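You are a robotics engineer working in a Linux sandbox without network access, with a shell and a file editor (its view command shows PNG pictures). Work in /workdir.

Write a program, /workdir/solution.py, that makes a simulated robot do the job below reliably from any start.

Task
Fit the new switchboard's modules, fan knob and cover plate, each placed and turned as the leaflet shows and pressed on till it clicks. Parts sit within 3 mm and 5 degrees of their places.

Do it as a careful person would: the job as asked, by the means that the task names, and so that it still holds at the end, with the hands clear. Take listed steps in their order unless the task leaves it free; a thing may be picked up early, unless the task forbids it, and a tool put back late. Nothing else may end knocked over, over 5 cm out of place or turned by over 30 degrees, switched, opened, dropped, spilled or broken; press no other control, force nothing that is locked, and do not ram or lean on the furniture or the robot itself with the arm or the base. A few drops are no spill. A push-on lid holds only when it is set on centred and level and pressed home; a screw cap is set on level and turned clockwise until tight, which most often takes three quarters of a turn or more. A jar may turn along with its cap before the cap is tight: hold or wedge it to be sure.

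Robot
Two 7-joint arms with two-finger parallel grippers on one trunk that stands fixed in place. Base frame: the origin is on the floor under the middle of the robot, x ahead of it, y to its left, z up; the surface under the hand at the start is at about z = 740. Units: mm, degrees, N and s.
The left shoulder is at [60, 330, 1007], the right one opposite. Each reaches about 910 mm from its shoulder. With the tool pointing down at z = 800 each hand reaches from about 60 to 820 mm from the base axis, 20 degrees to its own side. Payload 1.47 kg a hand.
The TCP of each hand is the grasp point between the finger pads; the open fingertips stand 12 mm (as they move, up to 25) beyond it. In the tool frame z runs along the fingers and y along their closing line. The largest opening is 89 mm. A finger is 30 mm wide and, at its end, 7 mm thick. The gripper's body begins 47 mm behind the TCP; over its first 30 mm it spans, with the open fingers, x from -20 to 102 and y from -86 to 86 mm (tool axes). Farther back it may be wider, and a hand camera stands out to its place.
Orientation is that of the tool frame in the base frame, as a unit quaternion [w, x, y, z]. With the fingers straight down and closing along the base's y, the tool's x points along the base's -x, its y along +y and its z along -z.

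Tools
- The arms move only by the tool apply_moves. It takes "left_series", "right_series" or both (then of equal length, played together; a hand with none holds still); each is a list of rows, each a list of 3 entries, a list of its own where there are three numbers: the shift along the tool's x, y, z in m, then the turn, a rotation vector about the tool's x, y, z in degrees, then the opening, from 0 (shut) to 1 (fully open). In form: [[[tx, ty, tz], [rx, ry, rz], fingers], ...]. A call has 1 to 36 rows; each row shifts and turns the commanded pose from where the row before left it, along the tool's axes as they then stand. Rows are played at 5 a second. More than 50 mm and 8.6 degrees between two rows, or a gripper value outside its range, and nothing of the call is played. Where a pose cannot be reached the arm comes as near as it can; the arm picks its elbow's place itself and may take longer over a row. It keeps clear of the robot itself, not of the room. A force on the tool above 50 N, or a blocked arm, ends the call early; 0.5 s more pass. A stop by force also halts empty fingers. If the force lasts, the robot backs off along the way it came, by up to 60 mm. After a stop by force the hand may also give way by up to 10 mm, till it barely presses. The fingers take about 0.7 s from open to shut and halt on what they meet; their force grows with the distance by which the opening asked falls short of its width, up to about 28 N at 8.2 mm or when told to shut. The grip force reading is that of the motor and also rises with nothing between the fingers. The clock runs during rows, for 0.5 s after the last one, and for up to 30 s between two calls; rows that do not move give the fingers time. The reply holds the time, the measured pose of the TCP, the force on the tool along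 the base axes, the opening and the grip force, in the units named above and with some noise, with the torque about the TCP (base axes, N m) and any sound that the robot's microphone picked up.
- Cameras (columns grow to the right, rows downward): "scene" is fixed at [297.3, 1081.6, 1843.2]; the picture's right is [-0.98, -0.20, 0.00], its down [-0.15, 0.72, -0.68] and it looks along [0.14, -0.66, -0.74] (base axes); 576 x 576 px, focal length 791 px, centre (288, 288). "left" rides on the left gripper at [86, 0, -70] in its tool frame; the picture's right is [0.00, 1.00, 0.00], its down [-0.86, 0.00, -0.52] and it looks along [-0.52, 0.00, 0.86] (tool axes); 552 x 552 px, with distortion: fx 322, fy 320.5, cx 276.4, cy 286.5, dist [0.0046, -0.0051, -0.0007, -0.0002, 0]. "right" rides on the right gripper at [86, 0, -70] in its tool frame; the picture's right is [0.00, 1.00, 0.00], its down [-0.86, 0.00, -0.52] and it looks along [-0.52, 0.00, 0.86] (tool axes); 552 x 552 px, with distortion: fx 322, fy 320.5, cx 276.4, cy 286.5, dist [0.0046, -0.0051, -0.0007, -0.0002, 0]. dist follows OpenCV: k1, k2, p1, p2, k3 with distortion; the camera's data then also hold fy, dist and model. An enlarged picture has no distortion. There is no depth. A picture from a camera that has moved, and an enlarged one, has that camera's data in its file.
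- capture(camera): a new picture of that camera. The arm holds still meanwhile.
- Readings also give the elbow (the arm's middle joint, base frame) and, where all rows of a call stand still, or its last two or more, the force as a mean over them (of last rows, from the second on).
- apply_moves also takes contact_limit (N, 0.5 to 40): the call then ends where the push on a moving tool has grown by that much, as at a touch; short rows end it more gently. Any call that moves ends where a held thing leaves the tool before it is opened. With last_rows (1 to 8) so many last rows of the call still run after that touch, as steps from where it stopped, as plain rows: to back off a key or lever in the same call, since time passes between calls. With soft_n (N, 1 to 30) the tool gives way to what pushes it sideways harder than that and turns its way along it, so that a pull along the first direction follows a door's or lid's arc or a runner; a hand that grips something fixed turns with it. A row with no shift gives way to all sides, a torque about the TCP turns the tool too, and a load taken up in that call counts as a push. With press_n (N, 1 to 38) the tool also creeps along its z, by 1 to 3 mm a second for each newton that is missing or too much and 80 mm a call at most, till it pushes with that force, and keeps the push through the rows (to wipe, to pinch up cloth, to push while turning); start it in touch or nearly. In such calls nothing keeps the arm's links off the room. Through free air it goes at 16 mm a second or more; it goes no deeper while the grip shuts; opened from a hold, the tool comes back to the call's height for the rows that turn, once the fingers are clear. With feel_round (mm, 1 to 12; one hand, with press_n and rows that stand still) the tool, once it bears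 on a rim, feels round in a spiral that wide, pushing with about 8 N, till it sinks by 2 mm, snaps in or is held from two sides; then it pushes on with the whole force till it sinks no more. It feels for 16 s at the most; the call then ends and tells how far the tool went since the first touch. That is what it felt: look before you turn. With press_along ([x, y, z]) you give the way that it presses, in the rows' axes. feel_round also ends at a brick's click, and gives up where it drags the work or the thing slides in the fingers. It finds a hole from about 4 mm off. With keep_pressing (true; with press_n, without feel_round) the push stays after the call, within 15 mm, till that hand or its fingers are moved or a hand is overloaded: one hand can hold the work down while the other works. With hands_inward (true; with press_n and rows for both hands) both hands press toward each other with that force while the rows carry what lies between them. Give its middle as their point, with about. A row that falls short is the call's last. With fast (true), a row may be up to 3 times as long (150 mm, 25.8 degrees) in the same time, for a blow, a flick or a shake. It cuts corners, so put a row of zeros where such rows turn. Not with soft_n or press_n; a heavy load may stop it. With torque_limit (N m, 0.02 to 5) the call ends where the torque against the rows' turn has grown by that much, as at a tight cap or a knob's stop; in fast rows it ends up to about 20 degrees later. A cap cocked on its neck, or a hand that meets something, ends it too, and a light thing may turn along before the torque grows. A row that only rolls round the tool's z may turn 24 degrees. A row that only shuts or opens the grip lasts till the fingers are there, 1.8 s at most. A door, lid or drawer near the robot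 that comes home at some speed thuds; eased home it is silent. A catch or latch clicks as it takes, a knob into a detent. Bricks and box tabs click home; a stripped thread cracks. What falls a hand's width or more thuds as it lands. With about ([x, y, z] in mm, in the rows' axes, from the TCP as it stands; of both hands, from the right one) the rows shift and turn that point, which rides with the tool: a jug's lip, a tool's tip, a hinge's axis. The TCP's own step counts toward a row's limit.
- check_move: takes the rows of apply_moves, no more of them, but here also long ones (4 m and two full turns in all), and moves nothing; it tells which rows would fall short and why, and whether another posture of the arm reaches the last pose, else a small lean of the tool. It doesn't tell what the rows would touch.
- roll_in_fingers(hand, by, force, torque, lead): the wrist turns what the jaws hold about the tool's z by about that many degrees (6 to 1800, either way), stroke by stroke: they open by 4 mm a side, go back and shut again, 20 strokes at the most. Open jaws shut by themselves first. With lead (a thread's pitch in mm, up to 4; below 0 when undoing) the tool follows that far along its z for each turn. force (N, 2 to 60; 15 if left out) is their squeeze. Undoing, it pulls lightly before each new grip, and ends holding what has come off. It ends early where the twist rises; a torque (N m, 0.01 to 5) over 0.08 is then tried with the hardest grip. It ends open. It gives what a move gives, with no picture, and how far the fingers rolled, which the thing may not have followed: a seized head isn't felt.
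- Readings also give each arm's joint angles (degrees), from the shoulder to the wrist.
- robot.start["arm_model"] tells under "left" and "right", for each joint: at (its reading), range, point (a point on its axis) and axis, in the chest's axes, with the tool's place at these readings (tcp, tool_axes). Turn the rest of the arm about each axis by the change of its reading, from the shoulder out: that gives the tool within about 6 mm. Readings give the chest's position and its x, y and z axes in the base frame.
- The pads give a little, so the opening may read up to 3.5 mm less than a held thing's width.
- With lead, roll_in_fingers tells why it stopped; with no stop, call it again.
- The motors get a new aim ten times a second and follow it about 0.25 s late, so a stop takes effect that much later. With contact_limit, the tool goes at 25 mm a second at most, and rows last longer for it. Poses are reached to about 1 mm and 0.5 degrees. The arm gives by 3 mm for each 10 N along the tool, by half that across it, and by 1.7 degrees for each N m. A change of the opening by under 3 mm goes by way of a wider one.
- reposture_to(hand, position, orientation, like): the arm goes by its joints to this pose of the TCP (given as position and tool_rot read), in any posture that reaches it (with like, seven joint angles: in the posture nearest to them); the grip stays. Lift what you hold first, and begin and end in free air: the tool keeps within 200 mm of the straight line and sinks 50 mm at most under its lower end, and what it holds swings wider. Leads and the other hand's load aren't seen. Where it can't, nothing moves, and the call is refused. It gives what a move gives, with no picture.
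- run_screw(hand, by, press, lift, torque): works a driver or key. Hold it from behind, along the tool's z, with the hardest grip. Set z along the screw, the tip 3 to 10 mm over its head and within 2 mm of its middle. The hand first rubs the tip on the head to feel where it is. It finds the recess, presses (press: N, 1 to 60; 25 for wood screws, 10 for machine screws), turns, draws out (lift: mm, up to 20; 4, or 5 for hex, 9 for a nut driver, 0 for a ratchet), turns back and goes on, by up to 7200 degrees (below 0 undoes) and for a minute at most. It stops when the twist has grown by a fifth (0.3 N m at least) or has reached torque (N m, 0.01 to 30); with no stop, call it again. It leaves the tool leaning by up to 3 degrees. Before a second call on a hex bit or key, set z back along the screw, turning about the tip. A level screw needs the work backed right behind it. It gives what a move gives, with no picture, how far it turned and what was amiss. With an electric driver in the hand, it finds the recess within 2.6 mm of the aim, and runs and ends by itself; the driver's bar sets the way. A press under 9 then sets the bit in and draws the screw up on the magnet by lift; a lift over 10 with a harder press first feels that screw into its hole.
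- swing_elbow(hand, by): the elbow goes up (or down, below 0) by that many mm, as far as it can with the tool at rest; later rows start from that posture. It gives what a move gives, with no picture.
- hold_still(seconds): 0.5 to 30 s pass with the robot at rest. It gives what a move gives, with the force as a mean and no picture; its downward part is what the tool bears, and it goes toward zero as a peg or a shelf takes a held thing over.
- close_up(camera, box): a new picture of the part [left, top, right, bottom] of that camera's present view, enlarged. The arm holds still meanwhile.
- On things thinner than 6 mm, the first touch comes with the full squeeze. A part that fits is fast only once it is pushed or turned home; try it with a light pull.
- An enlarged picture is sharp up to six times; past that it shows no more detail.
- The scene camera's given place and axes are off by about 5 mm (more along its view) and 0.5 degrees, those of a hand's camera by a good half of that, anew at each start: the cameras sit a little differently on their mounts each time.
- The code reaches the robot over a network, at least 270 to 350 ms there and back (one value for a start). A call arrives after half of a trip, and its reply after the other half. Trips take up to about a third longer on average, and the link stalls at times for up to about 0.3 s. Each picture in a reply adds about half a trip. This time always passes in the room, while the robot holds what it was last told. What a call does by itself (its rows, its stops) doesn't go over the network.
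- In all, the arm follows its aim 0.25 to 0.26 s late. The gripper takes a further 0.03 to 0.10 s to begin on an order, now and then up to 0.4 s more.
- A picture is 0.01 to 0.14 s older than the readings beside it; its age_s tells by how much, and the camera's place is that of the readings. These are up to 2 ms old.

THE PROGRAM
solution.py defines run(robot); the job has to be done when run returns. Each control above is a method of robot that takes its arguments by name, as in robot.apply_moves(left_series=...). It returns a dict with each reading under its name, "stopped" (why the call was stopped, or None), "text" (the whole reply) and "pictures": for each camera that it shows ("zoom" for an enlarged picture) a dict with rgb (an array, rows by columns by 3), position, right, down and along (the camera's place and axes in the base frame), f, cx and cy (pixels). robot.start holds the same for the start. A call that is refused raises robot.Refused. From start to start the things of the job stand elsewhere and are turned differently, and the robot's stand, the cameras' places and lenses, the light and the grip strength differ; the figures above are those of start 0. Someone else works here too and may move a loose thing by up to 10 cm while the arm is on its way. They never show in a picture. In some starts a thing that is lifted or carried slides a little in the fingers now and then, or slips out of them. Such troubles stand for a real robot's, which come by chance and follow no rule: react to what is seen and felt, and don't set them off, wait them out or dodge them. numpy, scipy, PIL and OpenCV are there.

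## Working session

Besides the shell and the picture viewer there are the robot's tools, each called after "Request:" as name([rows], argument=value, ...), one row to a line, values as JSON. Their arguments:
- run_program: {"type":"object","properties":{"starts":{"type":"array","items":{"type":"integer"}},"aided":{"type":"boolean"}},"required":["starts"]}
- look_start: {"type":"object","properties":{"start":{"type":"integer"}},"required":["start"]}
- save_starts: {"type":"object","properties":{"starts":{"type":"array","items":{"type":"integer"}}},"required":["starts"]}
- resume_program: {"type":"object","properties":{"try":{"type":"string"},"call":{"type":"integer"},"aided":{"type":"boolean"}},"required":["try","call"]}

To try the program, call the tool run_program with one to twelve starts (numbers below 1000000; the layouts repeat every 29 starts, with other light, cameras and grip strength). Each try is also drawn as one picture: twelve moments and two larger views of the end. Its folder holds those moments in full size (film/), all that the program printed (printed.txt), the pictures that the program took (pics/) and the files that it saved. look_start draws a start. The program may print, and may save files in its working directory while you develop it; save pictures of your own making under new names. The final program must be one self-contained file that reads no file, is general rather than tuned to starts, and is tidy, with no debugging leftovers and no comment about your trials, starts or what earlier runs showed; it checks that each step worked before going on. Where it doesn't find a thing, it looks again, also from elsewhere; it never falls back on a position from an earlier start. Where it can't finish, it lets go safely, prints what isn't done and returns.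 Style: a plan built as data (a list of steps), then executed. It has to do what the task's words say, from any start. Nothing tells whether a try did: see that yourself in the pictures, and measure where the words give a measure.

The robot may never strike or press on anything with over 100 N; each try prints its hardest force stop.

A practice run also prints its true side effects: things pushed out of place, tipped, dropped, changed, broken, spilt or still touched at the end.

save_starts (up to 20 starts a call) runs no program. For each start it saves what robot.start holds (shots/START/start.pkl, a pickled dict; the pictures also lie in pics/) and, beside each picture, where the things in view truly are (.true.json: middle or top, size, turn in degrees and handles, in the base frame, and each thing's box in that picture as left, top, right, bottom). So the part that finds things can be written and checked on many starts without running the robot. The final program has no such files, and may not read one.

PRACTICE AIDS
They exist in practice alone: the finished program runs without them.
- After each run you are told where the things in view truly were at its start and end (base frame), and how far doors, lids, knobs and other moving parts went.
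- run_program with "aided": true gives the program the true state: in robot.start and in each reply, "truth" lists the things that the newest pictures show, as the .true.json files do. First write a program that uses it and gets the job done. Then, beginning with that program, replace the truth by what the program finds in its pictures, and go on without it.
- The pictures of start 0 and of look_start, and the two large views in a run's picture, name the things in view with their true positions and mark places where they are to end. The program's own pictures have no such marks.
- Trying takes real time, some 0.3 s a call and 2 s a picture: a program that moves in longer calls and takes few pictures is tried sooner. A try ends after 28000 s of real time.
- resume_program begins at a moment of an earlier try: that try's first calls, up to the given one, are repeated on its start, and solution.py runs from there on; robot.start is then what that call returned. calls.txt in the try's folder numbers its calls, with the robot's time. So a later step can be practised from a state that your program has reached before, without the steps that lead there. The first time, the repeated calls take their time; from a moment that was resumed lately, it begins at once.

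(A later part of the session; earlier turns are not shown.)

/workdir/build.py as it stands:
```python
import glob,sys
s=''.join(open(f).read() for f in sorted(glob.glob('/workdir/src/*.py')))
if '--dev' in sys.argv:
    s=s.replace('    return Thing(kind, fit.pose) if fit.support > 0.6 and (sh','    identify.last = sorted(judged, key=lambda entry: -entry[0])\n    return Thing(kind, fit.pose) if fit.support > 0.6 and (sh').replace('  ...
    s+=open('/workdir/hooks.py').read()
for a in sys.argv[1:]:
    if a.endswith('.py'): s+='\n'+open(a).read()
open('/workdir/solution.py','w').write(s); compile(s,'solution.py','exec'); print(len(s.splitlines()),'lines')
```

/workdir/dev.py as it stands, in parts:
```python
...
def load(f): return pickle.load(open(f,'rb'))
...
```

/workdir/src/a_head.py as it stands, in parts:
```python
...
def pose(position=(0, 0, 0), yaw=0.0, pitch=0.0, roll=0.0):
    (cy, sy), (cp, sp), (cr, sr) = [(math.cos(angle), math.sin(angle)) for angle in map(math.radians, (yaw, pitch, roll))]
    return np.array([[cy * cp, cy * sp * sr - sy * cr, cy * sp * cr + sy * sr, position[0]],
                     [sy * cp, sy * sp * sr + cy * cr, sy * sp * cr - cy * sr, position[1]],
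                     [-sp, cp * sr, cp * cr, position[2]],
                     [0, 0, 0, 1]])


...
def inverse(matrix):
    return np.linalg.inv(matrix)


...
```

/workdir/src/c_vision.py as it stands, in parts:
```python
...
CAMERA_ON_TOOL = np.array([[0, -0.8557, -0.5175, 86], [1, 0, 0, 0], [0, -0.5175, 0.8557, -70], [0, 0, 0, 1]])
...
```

Request:
run_program(starts=[5805,5802,2910,2911,2912,2913,2914,2915], aided=true)

```text
start 5805: the program ran to its end; ended at 2141 s after 1279 calls; force stops 0; side effects: none; picture: runs/034_start5805/film.png
truly, at the start (base frame, mm): grid box middle [631.0, 125.0, 767.0], turned -91.0 degrees; rocker module middle [532.0, -214.0, 760.0], turned -47.0 degrees; rocker module middle [574.0, -127.0, 760.0], turned 29.0 degrees; rocker module middle [565.0, -382.0, 756.0], turned -87.0 degrees; rocker module middle [668.0, -139.0, 760.0], turned -72.0 degrees; regulator module middle [790.0, -189.0, 760.0], turned 60.0 degrees; indicator module middle [436.0, -265.0, 756.0], turned -14.0 degrees; socket module middle [675.0, -384.0, 755.0], turned 150.0 degrees; power module middle [468.0, 106.0, 756.0], turned -19.0 degrees; charger module middle [437.0, -199.0, 755.0], turned -117.0 degrees; blank module middle [472.0, -47.0, 755.0], turned 125.0 degrees; fan knob middle [453.0, -374.0, 747.0], turned -100.0 degrees; cover plate middle [626.0, 494.0, 756.0], turned -66.0 degrees; module tray middle [615.0, -190.0, 745.0], turned -90.0 degrees
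truly, at the end (base frame, mm): grid box middle [631.0, 124.0, 767.0], turned -91.0 degrees; rocker module middle [666.0, 113.0, 790.0], turned -91.0 degrees; rocker module middle [667.0, 180.0, 790.0], turned -91.0 degrees; rocker module middle [666.0, 135.0, 790.0], turned -91.0 degrees; rocker module middle [666.0, 158.0, 790.0], turned -91.0 degrees; regulator module middle [664.0, 79.0, 794.0], turned -91.0 degrees; indicator module middle [598.0, 181.0, 790.0], turned 89.0 degrees; socket module middle [597.0, 147.0, 789.0], turned -91.0 degrees; power module middle [597.0, 114.0, 790.0], turned -91.0 degrees; charger module middle [596.0, 91.0, 789.0], turned -91.0 degrees; blank module middle [596.0, 69.0, 789.0], turned 89.0 degrees; fan knob middle [664.0, 79.0, 811.0], turned -90.0 degrees; cover plate middle [631.0, 124.0, 798.0], turned -91.0 degrees; cover tray middle [623.0, 449.0, 746.0], turned -83.0 degrees
..............................................................................................................................................................................................................................................................................................................................................................................................................................................................................
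.......................................................................................................................................................................................................................................................................................................................................................................................................................................................................................................................................................................................................................................................................................................................................................................................................................................................................................................................................................................................................................................
.......................................................................................................................................................................................................................................................................................................................................................................................................................................................................................................................................................................................................................................................................................................................................................................................................................................................................................................................................................................................................................................
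real 2212 s, cpu 202 s, 158 pictures

start 5802: the program ran to its end; ended at 677 s after 370 calls; force stops 0; side effects: none; picture: runs/034_start5802/film.png
truly, at the start (base frame, mm): grid box middle [683.0, 54.0, 767.0], turned -89.0 degrees; rocker module middle [771.0, -259.0, 760.0], turned -155.0 degrees; rocker module middle [629.0, -428.0, 756.0], turned -176.0 degrees; rocker module middle [566.0, -197.0, 760.0], turned 33.0 degrees; rocker module middle [698.0, -141.0, 760.0], turned -19.0 degrees; regulator module middle [841.0, -260.0, 760.0], turned 133.0 degrees; indicator module middle [600.0, -338.0, 760.0], turned 65.0 degrees; socket module middle [723.0, -428.0, 755.0], turned -108.0 degrees; power module middle [527.0, -44.0, 756.0], turned 81.0 degrees; charger module middle [822.0, -197.0, 755.0], turned 91.0 degrees; blank module middle [484.0, -238.0, 755.0], turned 67.0 degrees; fan knob middle [480.0, -111.0, 747.0], turned -93.0 degrees; cover plate middle [626.0, 370.0, 756.0], turned -168.0 degrees
truly, at the end (base frame, mm): grid box middle [683.0, 54.0, 767.0], turned -89.0 degrees; rocker module middle [717.0, 89.0, 790.0], turned -89.0 degrees; rocker module middle [718.0, 66.0, 790.0], turned -89.0 degrees; rocker module middle [718.0, 44.0, 790.0], turned -88.0 degrees; rocker module middle [717.0, 111.0, 790.0], turned -89.0 degrees; regulator module middle [719.0, 10.0, 794.0], turned -89.0 degrees; indicator module middle [648.0, 109.0, 790.0], turned 91.0 degrees; socket module middle [648.0, 76.0, 789.0], turned -89.0 degrees; power module middle [650.0, 42.0, 790.0], turned -89.0 degrees; charger module middle [650.0, 19.0, 789.0], turned 91.0 degrees; blank module middle [651.0, -3.0, 789.0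], turned 91.0 degrees; fan knob middle [719.0, 10.0, 811.0], turned -90.0 degrees; cover plate middle [683.0, 54.0, 798.0], turned 91.0 degrees; cover tray middle [686.0, 392.0, 746.0], turned -89.0 degrees
.................................................................................................................................................................................................................................................................................................................................................................................................................................................................................
.......................................................................................................................................................................................................................................................................................................................................................................................................................................................................................................................................................................................................................................................................................................................................................................................................................................................................................................................................................................................................................................
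.......................................................................................................................................................................................................................................................................................................................................................................................................................................................................................................................................................................................................................................................................................................................................................................................................................................................................................................................................................................................................................................
real 681 s, cpu 76 s, 56 pictures

start 2910: the program ran to its end; ended at 811 s after 434 calls; force stops 0; side effects: none; picture: runs/034_start2910/film.png
truly, at the start (base frame, mm): grid box middle [640.0, 106.0, 767.0], turned -90.0 degrees; rocker module middle [583.0, -381.0, 756.0], turned -25.0 degrees; rocker module middle [718.0, -221.0, 760.0], turned -170.0 degrees; rocker module middle [796.0, -274.0, 756.0], turned 68.0 degrees; rocker module middle [610.0, -281.0, 760.0], turned 72.0 degrees; regulator module middle [689.0, -91.0, 764.0], turned 72.0 degrees; indicator module middle [444.0, -241.0, 756.0], turned 78.0 degrees; socket module middle [652.0, -388.0, 755.0], turned 53.0 degrees; power module middle [483.0, 28.0, 756.0], turned 25.0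 degrees; charger module middle [537.0, -253.0, 759.0], turned 10.0 degrees; blank module middle [449.0, -177.0, 755.0], turned -14.0 degrees; fan knob middle [493.0, 162.0, 747.0], turned 55.0 degrees; cover plate middle [602.0, 444.0, 756.0], turned 7.0 degrees; module tray middle [615.0, -190.0, 745.0], turned -90.0 degrees; cover tray middle [643.0, 436.0, 746.0], turned -101.0 degrees
truly, at the end (base frame, mm): grid box middle [640.0, 107.0, 767.0], turned -90.0 degrees; rocker module middle [675.0, 163.0, 790.0], turned -90.0 degrees; rocker module middle [675.0, 140.0, 790.0], turned -90.0 degrees; rocker module middle [675.0, 95.0, 790.0], turned -90.0 degrees; rocker module middle [675.0, 118.0, 790.0], turned -90.0 degrees; regulator module middle [675.0, 61.0, 794.0], turned -90.0 degrees; indicator module middle [605.0, 163.0, 790.0], turned 90.0 degrees; socket module middle [606.0, 129.0, 789.0], turned -90.0 degrees; power module middle [606.0, 95.0, 790.0], turned -90.0 degrees; charger module middle [606.0, 73.0, 789.0], turned 90.0 degrees; blank module middle [606.0, 50.0, 789.0], turned -90.0 degrees; fan knob middle [675.0, 61.0, 811.0], turned -91.0 degrees; cover plate middle [640.0, 107.0, 798.0], turned -90.0 degrees; cover tray middle [643.0, 436.0, 746.0], turned -101.0 degrees
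.................................................................................................................................................................................................................................................................................................................................................................................................................................................................................
.......................................................................................................................................................................................................................................................................................................................................................................................................................................................................................................................................................................................................................................................................................................................................................................................................................................................................................................................................................................................................................................
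.......................................................................................................................................................................................................................................................................................................................................................................................................................................................................................................................................................................................................................................................................................................................................................................................................................................................................................................................................................................................................................................
real 813 s, cpu 92 s, 71 pictures

start 2911: the program ran to its end; ended at 713 s after 381 calls; force stops 0; side effects: none; picture: runs/034_start2911/film.png
truly, at the start (base frame, mm): grid box middle [696.0, 119.0, 767.0], turned -92.0 degrees; rocker module middle [700.0, -378.0, 756.0], turned -55.0 degrees; rocker module middle [524.0, -32.0, 756.0], turned -93.0 degrees; rocker module middle [739.0, -273.0, 760.0], turned 110.0 degrees; rocker module middle [605.0, -85.0, 760.0], turned 172.0 degrees; regulator module middle [586.0, -251.0, 764.0], turned -122.0 degrees; indicator module middle [841.0, -165.0, 756.0], turned -128.0 degrees; socket module middle [792.0, -393.0, 755.0], turned -43.0 degrees; power module middle [477.0, -208.0, 756.0], turned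 -73.0 degrees; charger module middle [492.0, 123.0, 755.0], turned 142.0 degrees; blank module middle [499.0, -368.0, 755.0], turned -78.0 degrees; fan knob middle [737.0, -118.0, 751.0], turned -152.0 degrees; cover plate middle [714.0, 513.0, 756.0], turned -165.0 degrees; module tray middle [665.0, -190.0, 745.0], turned -90.0 degrees
truly, at the end (base frame, mm): grid box middle [696.0, 119.0, 767.0], turned -92.0 degrees; rocker module middle [731.0, 129.0, 790.0], turned -92.0 degrees; rocker module middle [732.0, 174.0, 790.0], turned -92.0 degrees; rocker module middle [731.0, 106.0, 790.0], turned -92.0 degrees; rocker module middle [732.0, 151.0, 790.0], turned -92.0 degrees; regulator module middle [729.0, 73.0, 794.0], turned -91.0 degrees; indicator module middle [663.0, 176.0, 790.0], turned -92.0 degrees; socket module middle [662.0, 142.0, 789.0], turned -91.0 degrees; power module middle [662.0, 108.0, 790.0], turned -92.0 degrees; charger module middle [661.0, 86.0, 789.0], turned 88.0 degrees; blank module middle [660.0, 63.0, 789.0], turned -92.0 degrees; fan knob middle [729.0, 73.0, 811.0], turned -92.0 degrees; cover plate middle [696.0, 119.0, 798.0], turned 88.0 degrees; cover tray middle [681.0, 426.0, 746.0], turned -91.0 degrees
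.................................................................................................................................................................................................................................................................................................................................................................................................................................................................................
.......................................................................................................................................................................................................................................................................................................................................................................................................................................................................................................................................................................................................................................................................................................................................................................................................................................................................................................................................................................................................................................
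.......................................................................................................................................................................................................................................................................................................................................................................................................................................................................................................................................................................................................................................................................................................................................................................................................................................................................................................................................................................................................................................
real 687 s, cpu 84 s, 59 pictures

start 2912: the program ran to its end; ended at 661 s after 350 calls; force stops 0; side effects: none; picture: runs/034_start2912/film.png
truly, at the start (base frame, mm): grid box middle [640.0, 17.0, 767.0], turned -87.0 degrees; rocker module middle [487.0, -11.0, 756.0], turned 5.0 degrees; rocker module middle [542.0, -334.0, 760.0], turned 62.0 degrees; rocker module middle [528.0, -273.0, 760.0], turned 96.0 degrees; rocker module middle [708.0, -346.0, 760.0], turned -58.0 degrees; regulator module middle [782.0, -297.0, 760.0], turned 62.0 degrees; indicator module middle [486.0, -100.0, 756.0], turned 37.0 degrees; socket module middle [664.0, -509.0, 755.0], turned 142.0 degrees; power module middle [583.0, -254.0, 760.0], turned 179.0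 degrees; charger module middle [449.0, -175.0, 755.0], turned -2.0 degrees; blank module middle [441.0, -341.0, 755.0], turned 134.0 degrees; fan knob middle [542.0, -205.0, 751.0], turned 23.0 degrees; cover plate middle [616.0, 395.0, 754.0], turned -101.0 degrees; module tray middle [615.0, -290.0, 745.0], turned -90.0 degrees; cover tray middle [603.0, 356.0, 746.0], turned -105.0 degrees
truly, at the end (base frame, mm): grid box middle [640.0, 17.0, 767.0], turned -87.0 degrees; rocker module middle [671.0, 75.0, 790.0], turned -86.0 degrees; rocker module middle [674.0, 30.0, 790.0], turned -87.0 degrees; rocker module middle [673.0, 53.0, 790.0], turned -87.0 degrees; rocker module middle [675.0, 8.0, 790.0], turned -87.0 degrees; regulator module middle [677.0, -26.0, 794.0], turned -87.0 degrees; indicator module middle [603.0, 71.0, 790.0], turned 94.0 degrees; socket module middle [604.0, 37.0, 789.0], turned -87.0 degrees; power module middle [606.0, 4.0, 790.0], turned -87.0 degrees; charger module middle [608.0, -19.0, 789.0], turned 93.0 degrees; blank module middle [609.0, -41.0, 789.0], turned -87.0 degrees; fan knob middle [677.0, -26.0, 811.0], turned -87.0 degrees; cover plate middle [640.0, 17.0, 798.0], turned 93.0 degrees; cover tray middle [603.0, 356.0, 746.0], turned -105.0 degrees; module tray middle [615.0, -290.0, 745.0], turned -90.0 degrees
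.................................................................................................................................................................................................................................................................................................................................................................................................................................................................................
.......................................................................................................................................................................................................................................................................................................................................................................................................................................................................................................................................................................................................................................................................................................................................................................................................................................................................................................................................................................................................................................
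.......................................................................................................................................................................................................................................................................................................................................................................................................................................................................................................................................................................................................................................................................................................................................................................................................................................................................................................................................................................................................................................
real 688 s, cpu 79 s, 57 pictures

start 2913: the program ran to its end; ended at 878 s after 470 calls; force stops 0; side effects: none; picture: runs/034_start2913/film.png
truly, at the start (base frame, mm): grid box middle [693.0, 14.0, 767.0], turned -88.0 degrees; rocker module middle [509.0, -124.0, 756.0], turned -117.0 degrees; rocker module middle [613.0, -478.0, 756.0], turned 19.0 degrees; rocker module middle [483.0, -285.0, 756.0], turned 53.0 degrees; rocker module middle [724.0, -379.0, 760.0], turned 36.0 degrees; regulator module middle [688.0, -210.0, 764.0], turned -82.0 degrees; indicator module middle [835.0, -340.0, 756.0], turned 112.0 degrees; socket module middle [595.0, -318.0, 759.0], turned 154.0 degrees; power module middle [528.0, -28.0, 756.0], turned 20.0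 degrees; charger module middle [733.0, -317.0, 759.0], turned 0.0 degrees; blank module middle [500.0, -438.0, 755.0], turned -146.0 degrees; fan knob middle [842.0, -254.0, 747.0], turned 45.0 degrees; cover plate middle [597.0, 356.0, 756.0], turned -173.0 degrees; module tray middle [665.0, -290.0, 745.0], turned -90.0 degrees
truly, at the end (base frame, mm): grid box middle [693.0, 14.0, 767.0], turned -88.0 degrees; rocker module middle [725.0, 72.0, 790.0], turned -88.0 degrees; rocker module middle [726.0, 49.0, 790.0], turned -88.0 degrees; rocker module middle [727.0, 27.0, 791.0], turned -88.0 degrees; rocker module middle [728.0, 4.0, 790.0], turned -88.0 degrees; regulator module middle [729.0, -29.0, 794.0], turned -88.0 degrees; indicator module middle [656.0, 69.0, 790.0], turned 92.0 degrees; socket module middle [657.0, 35.0, 789.0], turned -88.0 degrees; power module middle [659.0, 2.0, 790.0], turned -88.0 degrees; charger module middle [660.0, -21.0, 789.0], turned 92.0 degrees; blank module middle [661.0, -43.0, 789.0], turned -87.0 degrees; fan knob middle [729.0, -29.0, 811.0], turned -89.0 degrees; cover plate middle [693.0, 14.0, 798.0], turned 92.0 degrees; cover tray middle [625.0, 328.0, 746.0], turned -91.0 degrees; module tray middle [665.0, -290.0, 745.0], turned -90.0 degrees
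.................................................................................................................................................................................................................................................................................................................................................................................................................................................................................
.......................................................................................................................................................................................................................................................................................................................................................................................................................................................................................................................................................................................................................................................................................................................................................................................................................................................................................................................................................................................................................................
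.......................................................................................................................................................................................................................................................................................................................................................................................................................................................................................................................................................................................................................................................................................................................................................................................................................................................................................................................................................................................................................................
real 863 s, cpu 97 s, 63 pictures

start 2914: the program ran to its end; ended at 626 s after 320 calls; force stops 0; side effects: none; picture: runs/034_start2914/film.png
truly, at the start (base frame, mm): grid box middle [630.0, 65.0, 767.0], turned -90.0 degrees; rocker module middle [684.0, -290.0, 760.0], turned -47.0 degrees; rocker module middle [485.0, 35.0, 756.0], turned 12.0 degrees; rocker module middle [708.0, -130.0, 760.0], turned 96.0 degrees; rocker module middle [805.0, -215.0, 756.0], turned 158.0 degrees; regulator module middle [493.0, -434.0, 760.0], turned -125.0 degrees; indicator module middle [681.0, -399.0, 756.0], turned -50.0 degrees; socket module middle [432.0, -178.0, 755.0], turned -111.0 degrees; power module middle [726.0, -229.0, 760.0], turned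 96.0 degrees; charger module middle [664.0, -460.0, 755.0], turned -150.0 degrees; blank module middle [633.0, -198.0, 759.0], turned 151.0 degrees; fan knob middle [788.0, 174.0, 747.0], turned -49.0 degrees; cover plate middle [654.0, 337.0, 756.0], turned -155.0 degrees; cover tray middle [620.0, 370.0, 746.0], turned -90.0 degrees; module tray middle [615.0, -240.0, 745.0], turned -90.0 degrees
truly, at the end (base frame, mm): grid box middle [630.0, 65.0, 767.0], turned -90.0 degrees; rocker module middle [665.0, 54.0, 790.0], turned -90.0 degrees; rocker module middle [665.0, 122.0, 790.0], turned -90.0 degrees; rocker module middle [665.0, 77.0, 790.0], turned -90.0 degrees; rocker module middle [664.0, 99.0, 790.0], turned -90.0 degrees; regulator module middle [665.0, 20.0, 794.0], turned -90.0 degrees; indicator module middle [596.0, 122.0, 790.0], turned -90.0 degrees; socket module middle [596.0, 88.0, 789.0], turned -90.0 degrees; power module middle [596.0, 54.0, 790.0], turned -90.0 degrees; charger module middle [596.0, 32.0, 789.0], turned -90.0 degrees; blank module middle [596.0, 9.0, 789.0], turned -90.0 degrees; fan knob middle [665.0, 20.0, 811.0], turned -89.0 degrees; cover plate middle [630.0, 65.0, 798.0], turned 90.0 degrees; cover tray middle [620.0, 370.0, 746.0], turned -90.0 degrees; module tray middle [615.0, -240.0, 745.0], turned -90.0 degrees
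.................................................................................................................................................................................................................................................................................................................................................................................................................................................................................
.......................................................................................................................................................................................................................................................................................................................................................................................................................................................................................................................................................................................................................................................................................................................................................................................................................................................................................................................................................................................................................................
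.......................................................................................................................................................................................................................................................................................................................................................................................................................................................................................................................................................................................................................................................................................................................................................................................................................................................................................................................................................................................................................................
real 645 s, cpu 74 s, 53 pictures

start 2915: the program ran to its end; ended at 747 s after 388 calls; force stops 0; side effects: none; picture: runs/034_start2915/film.png
truly, at the start (base frame, mm): grid box middle [690.0, 71.0, 767.0], turned -88.0 degrees; rocker module middle [486.0, -179.0, 756.0], turned -53.0 degrees; rocker module middle [508.0, -443.0, 756.0], turned 13.0 degrees; rocker module middle [526.0, -6.0, 756.0], turned 44.0 degrees; rocker module middle [608.0, -435.0, 756.0], turned -58.0 degrees; regulator module middle [837.0, -229.0, 760.0], turned -122.0 degrees; indicator module middle [772.0, -253.0, 760.0], turned -11.0 degrees; socket module middle [486.0, -315.0, 755.0], turned -60.0 degrees; power module middle [698.0, -148.0, 760.0], turned 31.0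 degrees; charger module middle [695.0, -308.0, 759.0], turned 56.0 degrees; blank module middle [745.0, -438.0, 755.0], turned -159.0 degrees; fan knob middle [861.0, -400.0, 747.0], turned -70.0 degrees; cover plate middle [588.0, 432.0, 756.0], turned 38.0 degrees; cover tray middle [637.0, 400.0, 746.0], turned -82.0 degrees
truly, at the end (base frame, mm): grid box middle [691.0, 71.0, 767.0], turned -88.0 degrees; rocker module middle [724.0, 105.0, 790.0], turned -88.0 degrees; rocker module middle [725.0, 60.0, 791.0], turned -88.0 degrees; rocker module middle [724.0, 128.0, 790.0], turned -88.0 degrees; rocker module middle [725.0, 83.0, 790.0], turned -88.0 degrees; regulator module middle [726.0, 27.0, 794.0], turned -88.0 degrees; indicator module middle [655.0, 126.0, 790.0], turned 92.0 degrees; socket module middle [655.0, 92.0, 789.0], turned -88.0 degrees; power module middle [657.0, 58.0, 790.0], turned -88.0 degrees; charger module middle [657.0, 36.0, 789.0], turned 92.0 degrees; blank module middle [658.0, 13.0, 789.0], turned -88.0 degrees; fan knob middle [726.0, 27.0, 811.0], turned -90.0 degrees; cover plate middle [691.0, 71.0, 798.0], turned -88.0 degrees; cover tray middle [637.0, 400.0, 746.0], turned -82.0 degrees
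.................................................................................................................................................................................................................................................................................................................................................................................................................................................................................
.......................................................................................................................................................................................................................................................................................................................................................................................................................................................................................................................................................................................................................................................................................................................................................................................................................................................................................................................................................................................................................................
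.......................................................................................................................................................................................................................................................................................................................................................................................................................................................................................................................................................................................................................................................................................................................................................................................................................................................................................................................................................................................................................................
real 732 s, cpu 85 s, 60 pictures
```

```bash
cd /workdir; python3 build.py; grep -H "Trying again\|Stopped\|loose" runs/034_*/printed.txt | sed 's/.printed.txt//' | sort | uniq -c; ./lg 034_start5805 0 190 190 | grep -v "identify\|cover p" | head -120
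```

```text
1848 lines
      1 runs/034_start2910:Trying again: the cover slipped from the fingers.
      1 runs/034_start2910:Trying again: the rocker does not go into its place.
      1 runs/034_start2911:Trying again: the fingers missed the rocker.
      4 runs/034_start2913:Trying again: the rocker cannot be brought to its place.
      2 runs/034_start5805:A part may be loose: one was heard to pop out, and none clicked when pressed again.
      1 runs/034_start5805:Trying again: the indicator does not go into its place.
      1 runs/034_start5805:Trying again: the power does not go into its place.
      1 runs/034_start5805:Trying again: the regulator does not go into its place.
      1 runs/034_start5805:Trying again: the rocker cannot be brought to its place.
      7 runs/034_start5805:Trying again: the rocker does not go into its place.
 5 12.4 leaflet p1 [832.5 93.4 740. ] y-83.8 t0.0
 6 12.4 box p2 [633.3 122.5 791.5] y-90.7 t0.3 sup0.98 | err [2.3 -2.4 -2.5] y0.3 tilt0
 10 17.6 box p4 [633.6 122.9 792.5] y-90.7 t0.3 sup0.95 | err [2.7 -2. -1.5] y0.3 tilt0
 13 24.2 box p5 [631.8 130.4 795.9] y-90.6 t0.1 sup1.00 | err [0.8 5.4 1.9] y0.4 tilt0
 16 31.5 box p6 [626.6 119.7 790.7] y-90.7 t0.2 sup0.99 | err [-4.3 -5.4 -3.3] y0.3 tilt0
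 19 36.4 box p7 [634.4 122.4 794.1] y-90.7 t0.1 sup0.99 | err [3.3 -2.6 0.1] y0.3 tilt0
 22 40.8 box p8 [633.7 127.7 790.5] y-90.7 t0.3 sup0.96 | err [2.8 2.7 -3.5] y0.3 tilt0
 22 40.8 cal left [-1.1, 6.56, -0.25, -0.07, 0.09, 0.03] [627.9 125.4 793.8] y-90.7 t0.0
 27 50.7 box p9 [631.8 122.6 792.1] y-90.8 t0.1 sup0.99 | err [0.8 -2.4 -1.9] y0.2 tilt0
 30 57.1 box p10 [633.1 125.5 791.9] y-90.7 t0.2 sup0.99 | err [2.1 0.6 -2.1] y0.3 tilt0
 33 61.5 box p11 [632.5 123.8 792.2] y-90.7 t0.1 sup0.99 | err [1.5 -1.2 -1.8] y0.3 tilt0
 36 66.0 box p12 [630.6 122.3 792.2] y-90.7 t0.3 sup0.99 | err [-0.3 -2.7 -1.8] y0.3 tilt0
 36 66.0 cal right [-1.99, 0.18, -1.75, -0.15, -0.07, -0.0] [630.7 124.9 793.7] y-90.7 t0.0
 66 112.1 STEP 0 rocker
 69 117.7 plan rocker [571.8 -126.5 743.6] y28.6 t0.0 left w44 pick [572. -127. 784. 29. 0.] place [666. 181. 814. -91. -0.] seat d8 [4. -41. -24. 145. -13. 60. -12.]
 73 128.4 move l ok to [571.3 -126.4 784.4 28.5 -0. ] off [0.5 -0.6 -0.9 0.3 0. ] F [0. 0. 0.4] gap 59.8 
 74 130.3 grip 0 gap 44.7 
 79 140.9 box p32 [627.6 125.6 793.5] y-90.7 t0.2 sup1.00 | err [-3.4 0.5 -0.5] y0.3 tilt0
 79 140.9 inhand | err [0.3 1.4 -0.1] y-0.9 tilt0
 80 143.5 move l ok to [662.8 181.3 840.2 -90.7 -0. ] off [-0.2 -0.9 -1.4 -0.2 0.1] F [-0.2 0.7 -0.2] gap 44.7 
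 80 143.5 settled [-0.2 -0.9 -1.4]
 81 145.7 move l stop to [662.8 181.3 823.2 -90.7 -0. ] off [0.4 0.3 10.4 -0.2 0.2] F [-0.2 0.5 0.3] gap 44.7 
 82 147.5 move l stop to [662.8 181.3 823.2 -90.7 -0. ] off [0.9 -0.1 10.6 0.2 -0.5] F [0.1 -0.6 0.8] gap 44.7 
 86 150.1 box p33 [627.6 125.6 793.8] y-90.7 t0.2 sup1.00 | err [-3.3 0.5 -0.2] y0.3 tilt0
 86 150.1 inhand | err [0.2 1.6 -0. ] y-1.0 tilt0
 87 152.6 move l ok to [662.8 180.1 840.5 -90.7 -0. ] off [1. 1.1 1.1 -0.2 0.1] F [-0.3 -0.1 0.2] gap 44.7 
 89 154.7 settled [-0. 0.6 0.5]
 90 156.8 move l stop to [662.8 180.1 823.5 -90.7 -0. ] off [0.5 -0.9 10.3 -0.2 0. ] F [0.2 0.3 1.2] gap 44.7 
 91 158.6 move l stop to [662.8 180.1 823.5 -90.7 -0. ] off [-0. -1.2 10.3 -0.4 -0.2] F [0.7 -0.2 0.6] gap 44.7 
 95 161.1 box p34 [627.6 125.7 793.7] y-90.7 t0.2 sup1.00 | err [-3.4 0.7 -0.3] y0.3 tilt0
 95 161.1 inhand | err [0.2 2. 0.3] y-0.6 tilt1
 96 164.0 move l ok to [662.8 182.6 840.4 -90.7 -0. ] off [0.3 0.6 -0.5 0.1 0.3] F [0.1 0.1 -1.1] gap 44.7 
 96 164.0 settled [0.3 0.6 -0.5]
 97 166.0 move l stop to [662.8 182.6 823.4 -90.7 -0. ] off [0.3 0.5 10.3 0.1 -0.2] F [-0.6 0.1 0.1] gap 44.7 
 98 167.8 move l stop to [662.8 182.6 823.4 -90.7 -0. ] off [0.1 0.2 10.3 0.1 -0.2] F [-0.3 -0.5 0.5] gap 44.7 
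102 170.4 box p35 [627.5 125.6 793.7] y-90.7 t0.2 sup1.00 | err [-3.5 0.6 -0.3] y0.3 tilt0
102 170.4 inhand | err [0.5 1.7 -0.2] y-0.6 tilt0
103 173.1 move l ok to [663.9 181.3 840.5 -90.7 -0. ] off [0.5 0. 0.1 0.2 -0.2] F [-0.1 -0.8 0.4] gap 44.7 
103 173.1 settled [0.5 0. 0.1]
104 175.4 move l stop to [663.9 181.3 823.5 -90.7 -0. ] off [1.6 0.5 7.5 0.1 -0.2] F [2. -0.4 -1.1] gap 44.7 
105 177.1 move l ok to [663.9 181.3 823.5 -90.7 -0. ] off [1.3 0.8 4.4 -0.2 -0.1] F [6.8 0.8 2.6] gap 44.7 
106 178.7 grip 51 gap 50.3 
107 179.7 press rocker
110 182.7 grip 0 gap 0.0 
111 186.5 move l stop to [662.7 181.4 820.7 -90.7 0. ] off [0. -0.2 14.2 -0.2 -0.1] F [0.4 0.4 1.7] gap 0.0 
112 189.0 SOUND heard: snap
112 189.0 move l stop to [662.7 181.4 815.7 -90.7 0. ] off [0.6 -0.2 14.3 0.4 -0.1] F [-0.5 0.1 1.3] gap 0.0 heard: snap 
113 190.2 pressed rocker above 0.3 {'snap': 1}
113 190.2 STEP 1 rocker
114 190.2 plan rocker [531.8 -214. 743.8] y-46.8 t0.0 left w44 pick [531. -213. 784. -47. 12.] place [662. 160. 814. -91. 12.] seat d8 [3. 34. 15. 85. -9. 62. -71.]
118 199.4 move l ok to [528.5 -212.4 784.3 -46.7 12. ] off [-1.1 -0.9 1.5 -0.2 0.3] F [0.4 0.3 -0.2] gap 59.0 
119 201.1 grip 0 gap 45.0 
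123 209.8 box p37 [627.5 125.5 793.6] y-90.7 t0.2 sup0.99 | err [-3.4 0.5 -0.4] y0.3 tilt0
123 209.8 inhand | err [0.1 1.9 0.1] y0.4 tilt0
124 212.8 move l ok to [662.4 159.4 843.2 -90.7 12. ] off [0.1 -0.1 0.3 0.1 0.1] F [-0.6 0.2 -0.9] gap 45.0 
124 212.8 settled [0.1 -0.1 0.3]
125 215.0 move l stop to [662.4 159.4 826.2 -90.7 12. ] off [1.5 0.4 10.2 -0.3 0.1] F [0.7 0. 0.6] gap 45.0 
126 216.7 move l stop to [662.4 159.4 826.2 -90.7 12. ] off [1.1 0.3 10.2 -0.5 0.1] F [0. -1. -0.1] gap 45.0 
130 219.3 box p38 [627.6 125.3 793.8] y-90.7 t0.2 sup1.00 | err [-3.3 0.3 -0.2] y0.3 tilt0
130 219.3 inhand | err [0.3 2.3 -0.1] y0.5 tilt0
131 222.1 move l ok to [662.5 158. 843.4 -90.7 12. ] off [-0.4 -0.7 0.4 0.2 -0.2] F [0.7 -0.1 -0.1] gap 45.0 
131 222.1 settled [-0.4 -0.7 0.4]
132 224.1 move l stop to [662.5 158. 826.4 -90.7 12. ] off [0.8 -0.1 10.1 0.2 -0.3] F [-0.3 -0.7 -0.4] gap 45.0 
133 226.0 move l stop to [662.5 158. 826.4 -90.7 12. ] off [0.8 0.2 10.1 0.2 -0.1] F [-0.2 1.1 1.3] gap 45.0 
137 228.6 box p39 [627.6 125.4 793.6] y-90.7 t0.1 sup1.00 | err [-3.3 0.4 -0.4] y0.3 tilt0
137 228.6 inhand | err [-0.2 2.4 -0. ] y1.0 tilt1
138 231.6 move l ok to [662.5 160.5 843.2 -90.7 12. ] off [-0.4 -0.3 -0.9 0.2 0.2] F [0.1 0.1 -0.8] gap 45.0 
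138 231.6 settled [-0.4 -0.3 -0.9]
139 233.6 move l stop to [662.5 160.5 826.2 -90.7 12. ] off [0.1 -0.4 10.4 0.2 -0.1] F [-0.6 -0.7 0.8] gap 45.0 
140 235.3 move l stop to [662.5 160.5 826.2 -90.7 12. ] off [0.4 -0.4 10.2 0.1 0. ] F [-0.9 -0.3 1.5] gap 45.0 
144 237.8 box p40 [627.8 125.5 793.5] y-90.7 t0.2 sup1.00 | err [-3.1 0.5 -0.5] y0.3 tilt0
144 237.8 inhand | err [0.5 2.2 -0. ] y0.5 tilt1
145 240.6 move l ok to [663.9 159.4 843.2 -90.7 12. ] off [-0.7 0.9 1.3 0.2 0. ] F [-0.4 0. -0.8] gap 45.0 
146 241.6 settled [-0.4 0. -0.3]
147 243.8 move l stop to [663.9 159.4 826.2 -90.7 12. ] off [0.5 -0.2 10.1 0.2 0. ] F [0.2 -0.9 0.4] gap 45.0 
148 245.6 move l stop to [663.9 159.4 826.2 -90.7 12. ] off [0.8 0.1 10. 0.1 0.2] F [0.3 0.1 0.2] gap 45.0 
152 248.1 box p41 [627.6 125.4 793.5] y-90.7 t0.2 sup1.00 | err [-3.3 0.4 -0.5] y0.3 tilt0
152 248.1 inhand | err [-0.4 2. -0.8] y0.4 tilt1
153 251.1 move l ok to [661.3 159.4 843.2 -90.7 12. ] off [-1.5 0.2 0.4 0.1 -0.2] F [0.2 0. 0.7] gap 45.0 
154 252.1 settled [-0.4 -0.3 0.1]
155 254.2 move l stop to [661.3 159.4 826.2 -90.7 12. ] off [1.4 -0.7 10.3 0.1 -0.2] F [0.3 -0.4 0.4] gap 45.0 
156 256.0 move l stop to [661.3 159.4 826.2 -90.7 12. ] off [0.5 -0.3 10.3 -0.5 0.1] F [-0.8 0.8 0.3] gap 45.0 
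160 258.6 box p42 [627.5 125.5 793.5] y-90.7 t0.2 sup1.00 | err [-3.4 0.5 -0.5] y0.3 tilt0
160 258.6 inhand | err [0.1 2.2 -0.1] y0.3 tilt0
161 261.7 move l ok to [662.4 157. 843.2 -90.7 12. ] off [0.5 0.1 -0.9 0. 0.1] F [-0.7 0.1 0.4] gap 45.0 
161 261.7 settled [0.5 0.1 -0.9]
162 263.5 move l stop to [662.4 157. 826.2 -90.7 12. ] off [0.4 -0.2 10.4 0. 0.3] F [1.2 -0.1 0.2] gap 45.0 
163 265.3 move l stop to [662.4 157. 826.2 -90.7 12. ] off [1.4 -0.5 10.4 0. -0.3] F [-0.4 0.5 0.3] gap 45.0 
167 267.9 box p43 [627.3 125.5 793.6] y-90.7 t0.2 sup1.00 | err [-3.6 0.5 -0.4] y0.3 tilt0
167 267.9 inhand | err [-0.5 2. 0.4] y0.3 tilt0
168 271.1 move l ok to [662.3 161.8 843.2 -90.7 12. ] off [0.2 0.5 0.6 0. 0. ] F [0.2 1.4 -1.4] gap 45.0 
168 271.1 settled [0.2 0.5 0.6]
169 273.2 move l stop to [662.3 161.8 826.2 -90.7 12. ] off [-0.1 -0.2 10.2 0. 0.2] F [0.3 -0.6 0.2] gap 45.0 
170 275.0 move l stop to [662.3 161.8 826.2 -90.7 12. ] off [-0.5 -0.6 10.4 0.1 -0.1] F [0.1 1.2 0.4] gap 45.0 
Trying again: the rocker does not go into its place.
174 284.5 move l ok to [528.5 -212.4 802.3 -46.7 12. ] off [-0.7 -0.6 -0.1 -0. -0.2] F [0.7 0.1 0.1] gap 45.0 
175 287.6 move l stop to [528.5 -212.4 784.3 -46.7 12. ] off [-0.3 -0.7 2.3 -0. -0.2] F [0.1 0.4 0.8] gap 45.0 
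176 288.8 grip 51 gap 50.4 
180 294.6 plan rocker [529.1 -213.1 743.7] y-46.7 t0.0 left w44 pick [528. -212. 785. -47. 24.] place [662. 161. 815. -91. 24.] seat d8 [0. -40. -22. 145. -10. 59. -14.]
184 306.4 move l ok to [526.1 -213. 785.2 -47.2 24. ] off [1.4 1.6 0.4 -0.2 -0.1] F [-0.9 -0.1 -0.2] gap 59.7 
185 308.3 grip 0 gap 44.3 
189 317.2 box p45 [627.4 125.2 793.8] y-90.7 t0.1 sup0.99 | err [-3.5 0.2 -0.2] y0.3 tilt0
189 317.2 inhand | err [-0. 2.6 0.2] y-0.3 tilt0
190 320.1 move l ok to [662.3 160.4 842.2 -90.7 24. ] off [-0.8 0.2 0.7 -0.2 0. ] F [0.5 0.2 -1. ] gap 44.3 
190 320.1 settled [-0.8 0.2 0.7]
```

```bash
cd /workdir && cat dev.py | head -40; grep -n "def calibrate" -A28 src/f_finding.py src/c_vision.py | cut -d- -f3- | head -50; grep -n "CAMERA_ON_TOOL" src/*.py | head -3; cat > tmp/sh.py <<'E'
import sys,glob,pickle
from dev import *
np.set_printoptions(suppress=True,precision=1,linewidth=200)
for d in sorted(glob.glob('runs/%s'%sys.argv[1])):
    S={'left':[], 'right':[]}
    for f in sorted(glob.glob(d+'/p[0-9]*.pkl'))[:40]:
        p=pickle.load(open(f,'rb')); data=p['data']
        camera = pose(data["position"])
        camera[:3, :3] = Rotation.from_matrix(np.column_stack([data["right"], data["down"], data["along"]])).as_matrix()
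        raw=camera@inverse(CAMERA_ON_TOOL)
        if len(S[p['side']])<6: S[p['side']].append(raw[:3,3]-p['hand'][:3,3])
    for s,v in S.items():
        if not v: continue
        v=np.array(v); n=np.arange(1,len(v)+1)[:,None]; ind=np.diff(np.r_[[[0,0,0]],v*n],axis=0)
        print(d[5:],s[0],v[-1],'|',' '.join(str(x) for x in ind))
E
./py tmp/sh.py '034_*'
```

```text
import glob,pickle,json,sys
exec(''.join(open(f).read() for f in sorted(glob.glob('/workdir/src/*.py'))).replace('    return Thing(kind, fit.pose) if fit.support > 0.6 and (sh','    identify.last = sorted(judged, key=lambda entry: -entry[0])\n    return Thing(kind, fit.pose) if fit.support > 0.6 and (sh').replace('    return Thing(kind, fit.pose, astray=True)','    examine.last = sorted(judged, key=lambda entry: -entry[0])\n    return Thing(kind, fit.pose, astray=True)'))
from mont import mont
np.set_printoptions(suppress=True,precision=2,linewidth=170)
def load(f): return pickle.load(open(f,'rb'))
def hand_pose_of(d):
    M=np.eye(4); M[:3,:3]=Rotation.from_matrix(np.stack([d['right'],d['down'],d['along']],1)).as_matrix(); M[:3,3]=d['position']; return M@inverse(CAMERA_ON_TOOL)
def overlay(pic,shape,at,im=None,col=(0,255,0),k=1,hidden_by=()):
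    if im is None: im=cv2.resize(pic.data['rgb'][:,:,::-1],None,fx=k,fy=k,interpolation=cv2.INTER_CUBIC).copy()
    e=outline(pic,shape,at,1.0,hidden_by)
    for p in pic.project(e.points): cv2.circle(im,tuple(((p*k-.5)*16).astype(int)),16,col,-1,shift=4)
    return im
import time
def pic_of(d,mount=np.zeros(6),tint=np.ones(3),gap=88.7): return Picture(d['data'],d['hand'],mount,tint,placed(finger_solids(gap)+[PALM],d['hand']))
def sets(): return [(f.split('/')[1][9:],load(f)) for f in sorted(glob.glob('runs/01[56]_*/data.pkl'))]
def truth(D,n): return [t for t in D['truth'] if n in t['name']]
def looks_img(p):
    L=p.looks; im=L[...,0:1]*np.array([255,255,255])+L[...,1:2]*np.array([90,90,90])+L[...,2:3]*np.array([0,0,255])+L[...,3:4]*np.array([0,220,220])+p.ground[...,1:]*np.array([120,0,0])+p.ground[...,:1]*np.array([0,25,60])
    im=im*p.clear[...,None]+(1-p.clear[...,None])*np.array([0,70,0]); return np.clip(im,0,255).astype(np.uint8)
def rp(run,n):
    f=rdir(run)+'/p%03d.pkl'%n; d=load(f); d['data']['rgb']=cv2.imdecode(d['data']['rgb'],1)
    p=pic_of(d,d['mount'],d['tint'],d['gap']); p.truth=d['truth']; p.gap=d['gap']; p.side=d['side']; return p
def ra(run,n,name): return load(rdir(run)+'/a%03d_%s.pkl'%(n,name))
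def rdir(run): return (glob.glob('runs/'+run) or sorted(glob.glob('runs/'+run+'*')))[0]
def calls(run,name): return [int(f.split('/')[-1][1:4]) for f in sorted(glob.glob(rdir(run)+'/a*_%s.pkl'%name))]
def runs(*pre): return [d.split('/')[1] for p in pre for d in sorted(glob.glob('runs/%s*'%p))]
def bgr(p): return p.data['rgb'][:,:,::-1].copy()
def sheet(ims,cols,size=400,out='tmp/o.png'):
    ims=[cv2.resize(i,(size,size),interpolation=cv2.INTER_AREA) for i in ims]
    while len(ims)%cols: ims.append(ims[0]*0)
    cv2.imwrite(out,np.vstack([np.hstack(ims[i:i+cols]) for i in range(0,len(ims),cols)]))
src/f_finding.py:39:def calibrate(hand, views):
    """Finds the camera's errors from pictures of the box, each with the pose at which it shows it."""
    def misses(values):
        found = [values[:3] / 3, values[3:6] / 0.4]
        for picture, seen in views:
            camera = picture.hand_pose @ CAMERA_ON_TOOL @ nudge(values[:6])
            error = inverse(pose(values[6:9], values[9])) @ camera @ inverse(picture.pose) @ seen
            found += [error[:3, 3] / 0.4, Rotation.from_matrix(error[:3, :3]).as_rotvec(degrees=True) / 0.2]
        return np.concatenate(found)

    seen = views[0][1]
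    values = least_squares(misses, np.r_[hand.mount, seen[:3, 3], yaw_of(seen)], loss="soft_l1", f_scale=2).x
    colours = []
    for picture, seen in views:
        pixels = picture.project(carry(seen, [(x, y, 0) for x in span(60, 5) for y in (-5, 0, 5)]))
        columns, rows = pixels[picture.shows(pixels)].astype(int).T
        colours += list(picture.data["rgb"][rows, columns])
    hand.mount, hand.tint = values[:6], np.median(colours, axis=0) / PLATE_COLOUR
    return pose(values[6:9], values[9])


def find_leaflet(picture, table):
    """The middle of the leaflet's lower edge, or None."""
    shape = [block(490, 70, 0, 0.1, "wood"), leaflet_part(155, "nothing"), leaflet_part(30, "light")]
    at = pose((850, 50, table), -90)
    for within, turn, step in ((260, 50, 5), (40, 6, 2)):
        guesses = [(None, shape, at @ pose(yaw=yaw)) for yaw in span(turn, step)]
        _, share, _, at = match([picture], guesses, at[:3, 3], within, radius=270, cell=5, rim=0)[0]
    fit = refine([picture], [LEAFLET], at, (15, 8, 0.1, 0.1, 0.1, 3), (14, 8, 4, 2), spacing=6)
src/c_vision.py:3:CAMERA_ON_TOOL = np.array([[0, -0.8557, -0.5175, 86], [1, 0, 0, 0], [0, -0.5175, 0.8557, -70], [0, 0, 0, 1]])
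src/c_vision.py:37:        self.pose = hand_pose @ CAMERA_ON_TOOL @ nudge(mount)
src/d_hand.py:171:        hand_pose = camera @ inverse(CAMERA_ON_TOOL)
034_start2910 l [-0.3  0.5 -0. ] | [-0.2  0.4  0.2] [-0.2  0.5  0.1] [-0.1  0.4 -0.3] [-0.1  0.3 -0.2] [-0.3  1.3  0. ] [-0.9 -0.1 -0.1]
034_start2910 r [-0.2  0.4 -0.3] | [-0.   0.4  0. ] [-0.3  0.4 -0.6] [-0.3  0.2 -0.1] [-0.6  0.8 -0.3] [-0.   0.3 -0.3] [-0.1  0.4 -0.3]
034_start2911 l [-0.2  0.5 -0.1] | [-0.4  0.2  0.3] [-0.5  0.2  0.3] [0.3 0.2 0.1] [0.3 0.2 0.1] [-1.4  1.4 -1.8] [0.5 0.9 0.2]
034_start2911 r [-0.1 -0.  -0.4] | [-0.5  0.2 -0.9] [-0.5  0.6 -0.4] [ 0.1 -0.3  0. ] [ 0.4 -0.8  0.1] [-0.   0.1 -0.8] [-0.   0.2 -0.8]
034_start2912 l [0.6 0.4 0.3] | [0.6 0.5 0.4] [0.6 0.6 0.3] [0.7 0.1 0.4] [1.  0.1 0.5] [0.3 0.2 0.3] [0.6 0.7 0.1]
034_start2912 r [ 0.2  0.9 -0.2] | [-0.1  1.4 -0.1] [ 0.3  0.8 -0.5] [ 0.2  0.7 -0.5] [ 0.2  0.9 -0.2] [ 0.3  0.9 -0.1] [ 0.4  0.9 -0.1]
034_start2913 l [-0.6 -0.7  0.4] | [-0.7 -0.9  0.6] [-0.8 -0.9  0.7] [-0.5 -0.5 -0.1] [-0.4 -0.3  0.2] [-0.5 -0.5  0.8] [-0.7 -1.1  0.2]
034_start2913 r [-0.2 -0.8 -0.3] | [-0.4 -0.3  0. ] [ 0.4 -1.   0. ] [ 0.  -0.6 -0.5] [-0.2 -0.7 -0.3] [-0.2 -0.9 -0.4] [-0.7 -1.3 -0.4]
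034_start2914 l [0.3 0.6 0.3] | [0. 0. 0.] [-0.   0.2  0. ] [0.6 1.  0.2] [0.7 0.9 0.2] [1.  1.2 1.5] [-0.4  0.5  0.1]
034_start2914 r [-0.5  0.8 -0.4] | [-0.6  0.5 -0.5] [-0.9  1.5 -0.6] [-0.3  0.6 -0. ] [-0.6  1.2 -0.2] [-0.3  0.5 -0.5] [-0.4  0.3 -0.4]
034_start2915 l [0.6 0.8 0.3] | [0.5 0.9 0.4] [0.5 0.8 0.4] [0.7 1.  0.5] [0.8 0.9 0.5] [0.4 0.6 0. ] [0.7 0.5 0.3]
034_start2915 r [ 0.6  1.1 -0.5] | [0.5 0.1 0.6] [ 0.8  1.5 -0.7] [ 0.7  1.1 -0.4] [0.4 1.7 0.1] [ 0.9  1.2 -1.3] [ 0.5  1.2 -1.3]
034_start5802 l [-0.   0.6  0.3] | [-0.1  0.5 -0.1] [-0.2  0.6  0. ] [-0.1  0.7  0.4] [0.1 0.7 0.4] [0.2 0.5 0.5] [-0.   0.6  0.3]
034_start5802 r [-0.2  1.2 -0.5] | [ 0.2  1.  -0.2] [-0.2  1.7 -1. ] [-0.   1.2 -0.2] [-0.5  1.5 -0.5] [-0.4  1.  -0.6] [-0.4  1.  -0.6]
034_start5805 l [ 3.5 -0.8 -0. ] | [ 4.3 -1.  -0.1] [ 4.1 -1.  -0. ] [ 4.5 -1.6 -0.2] [ 4.7 -1.8 -0.1] [2.9 3.  1.5] [ 0.7 -2.7 -1.2]
034_start5805 r [ 1.4  0.1 -0.3] | [ 1.3  0.2 -0.2] [ 1.2  0.7 -0.7] [1.6 0.  0. ] [ 1.5 -0.  -0.2] [ 1.5  0.1 -0.2] [ 1.3 -0.  -0.6]
```

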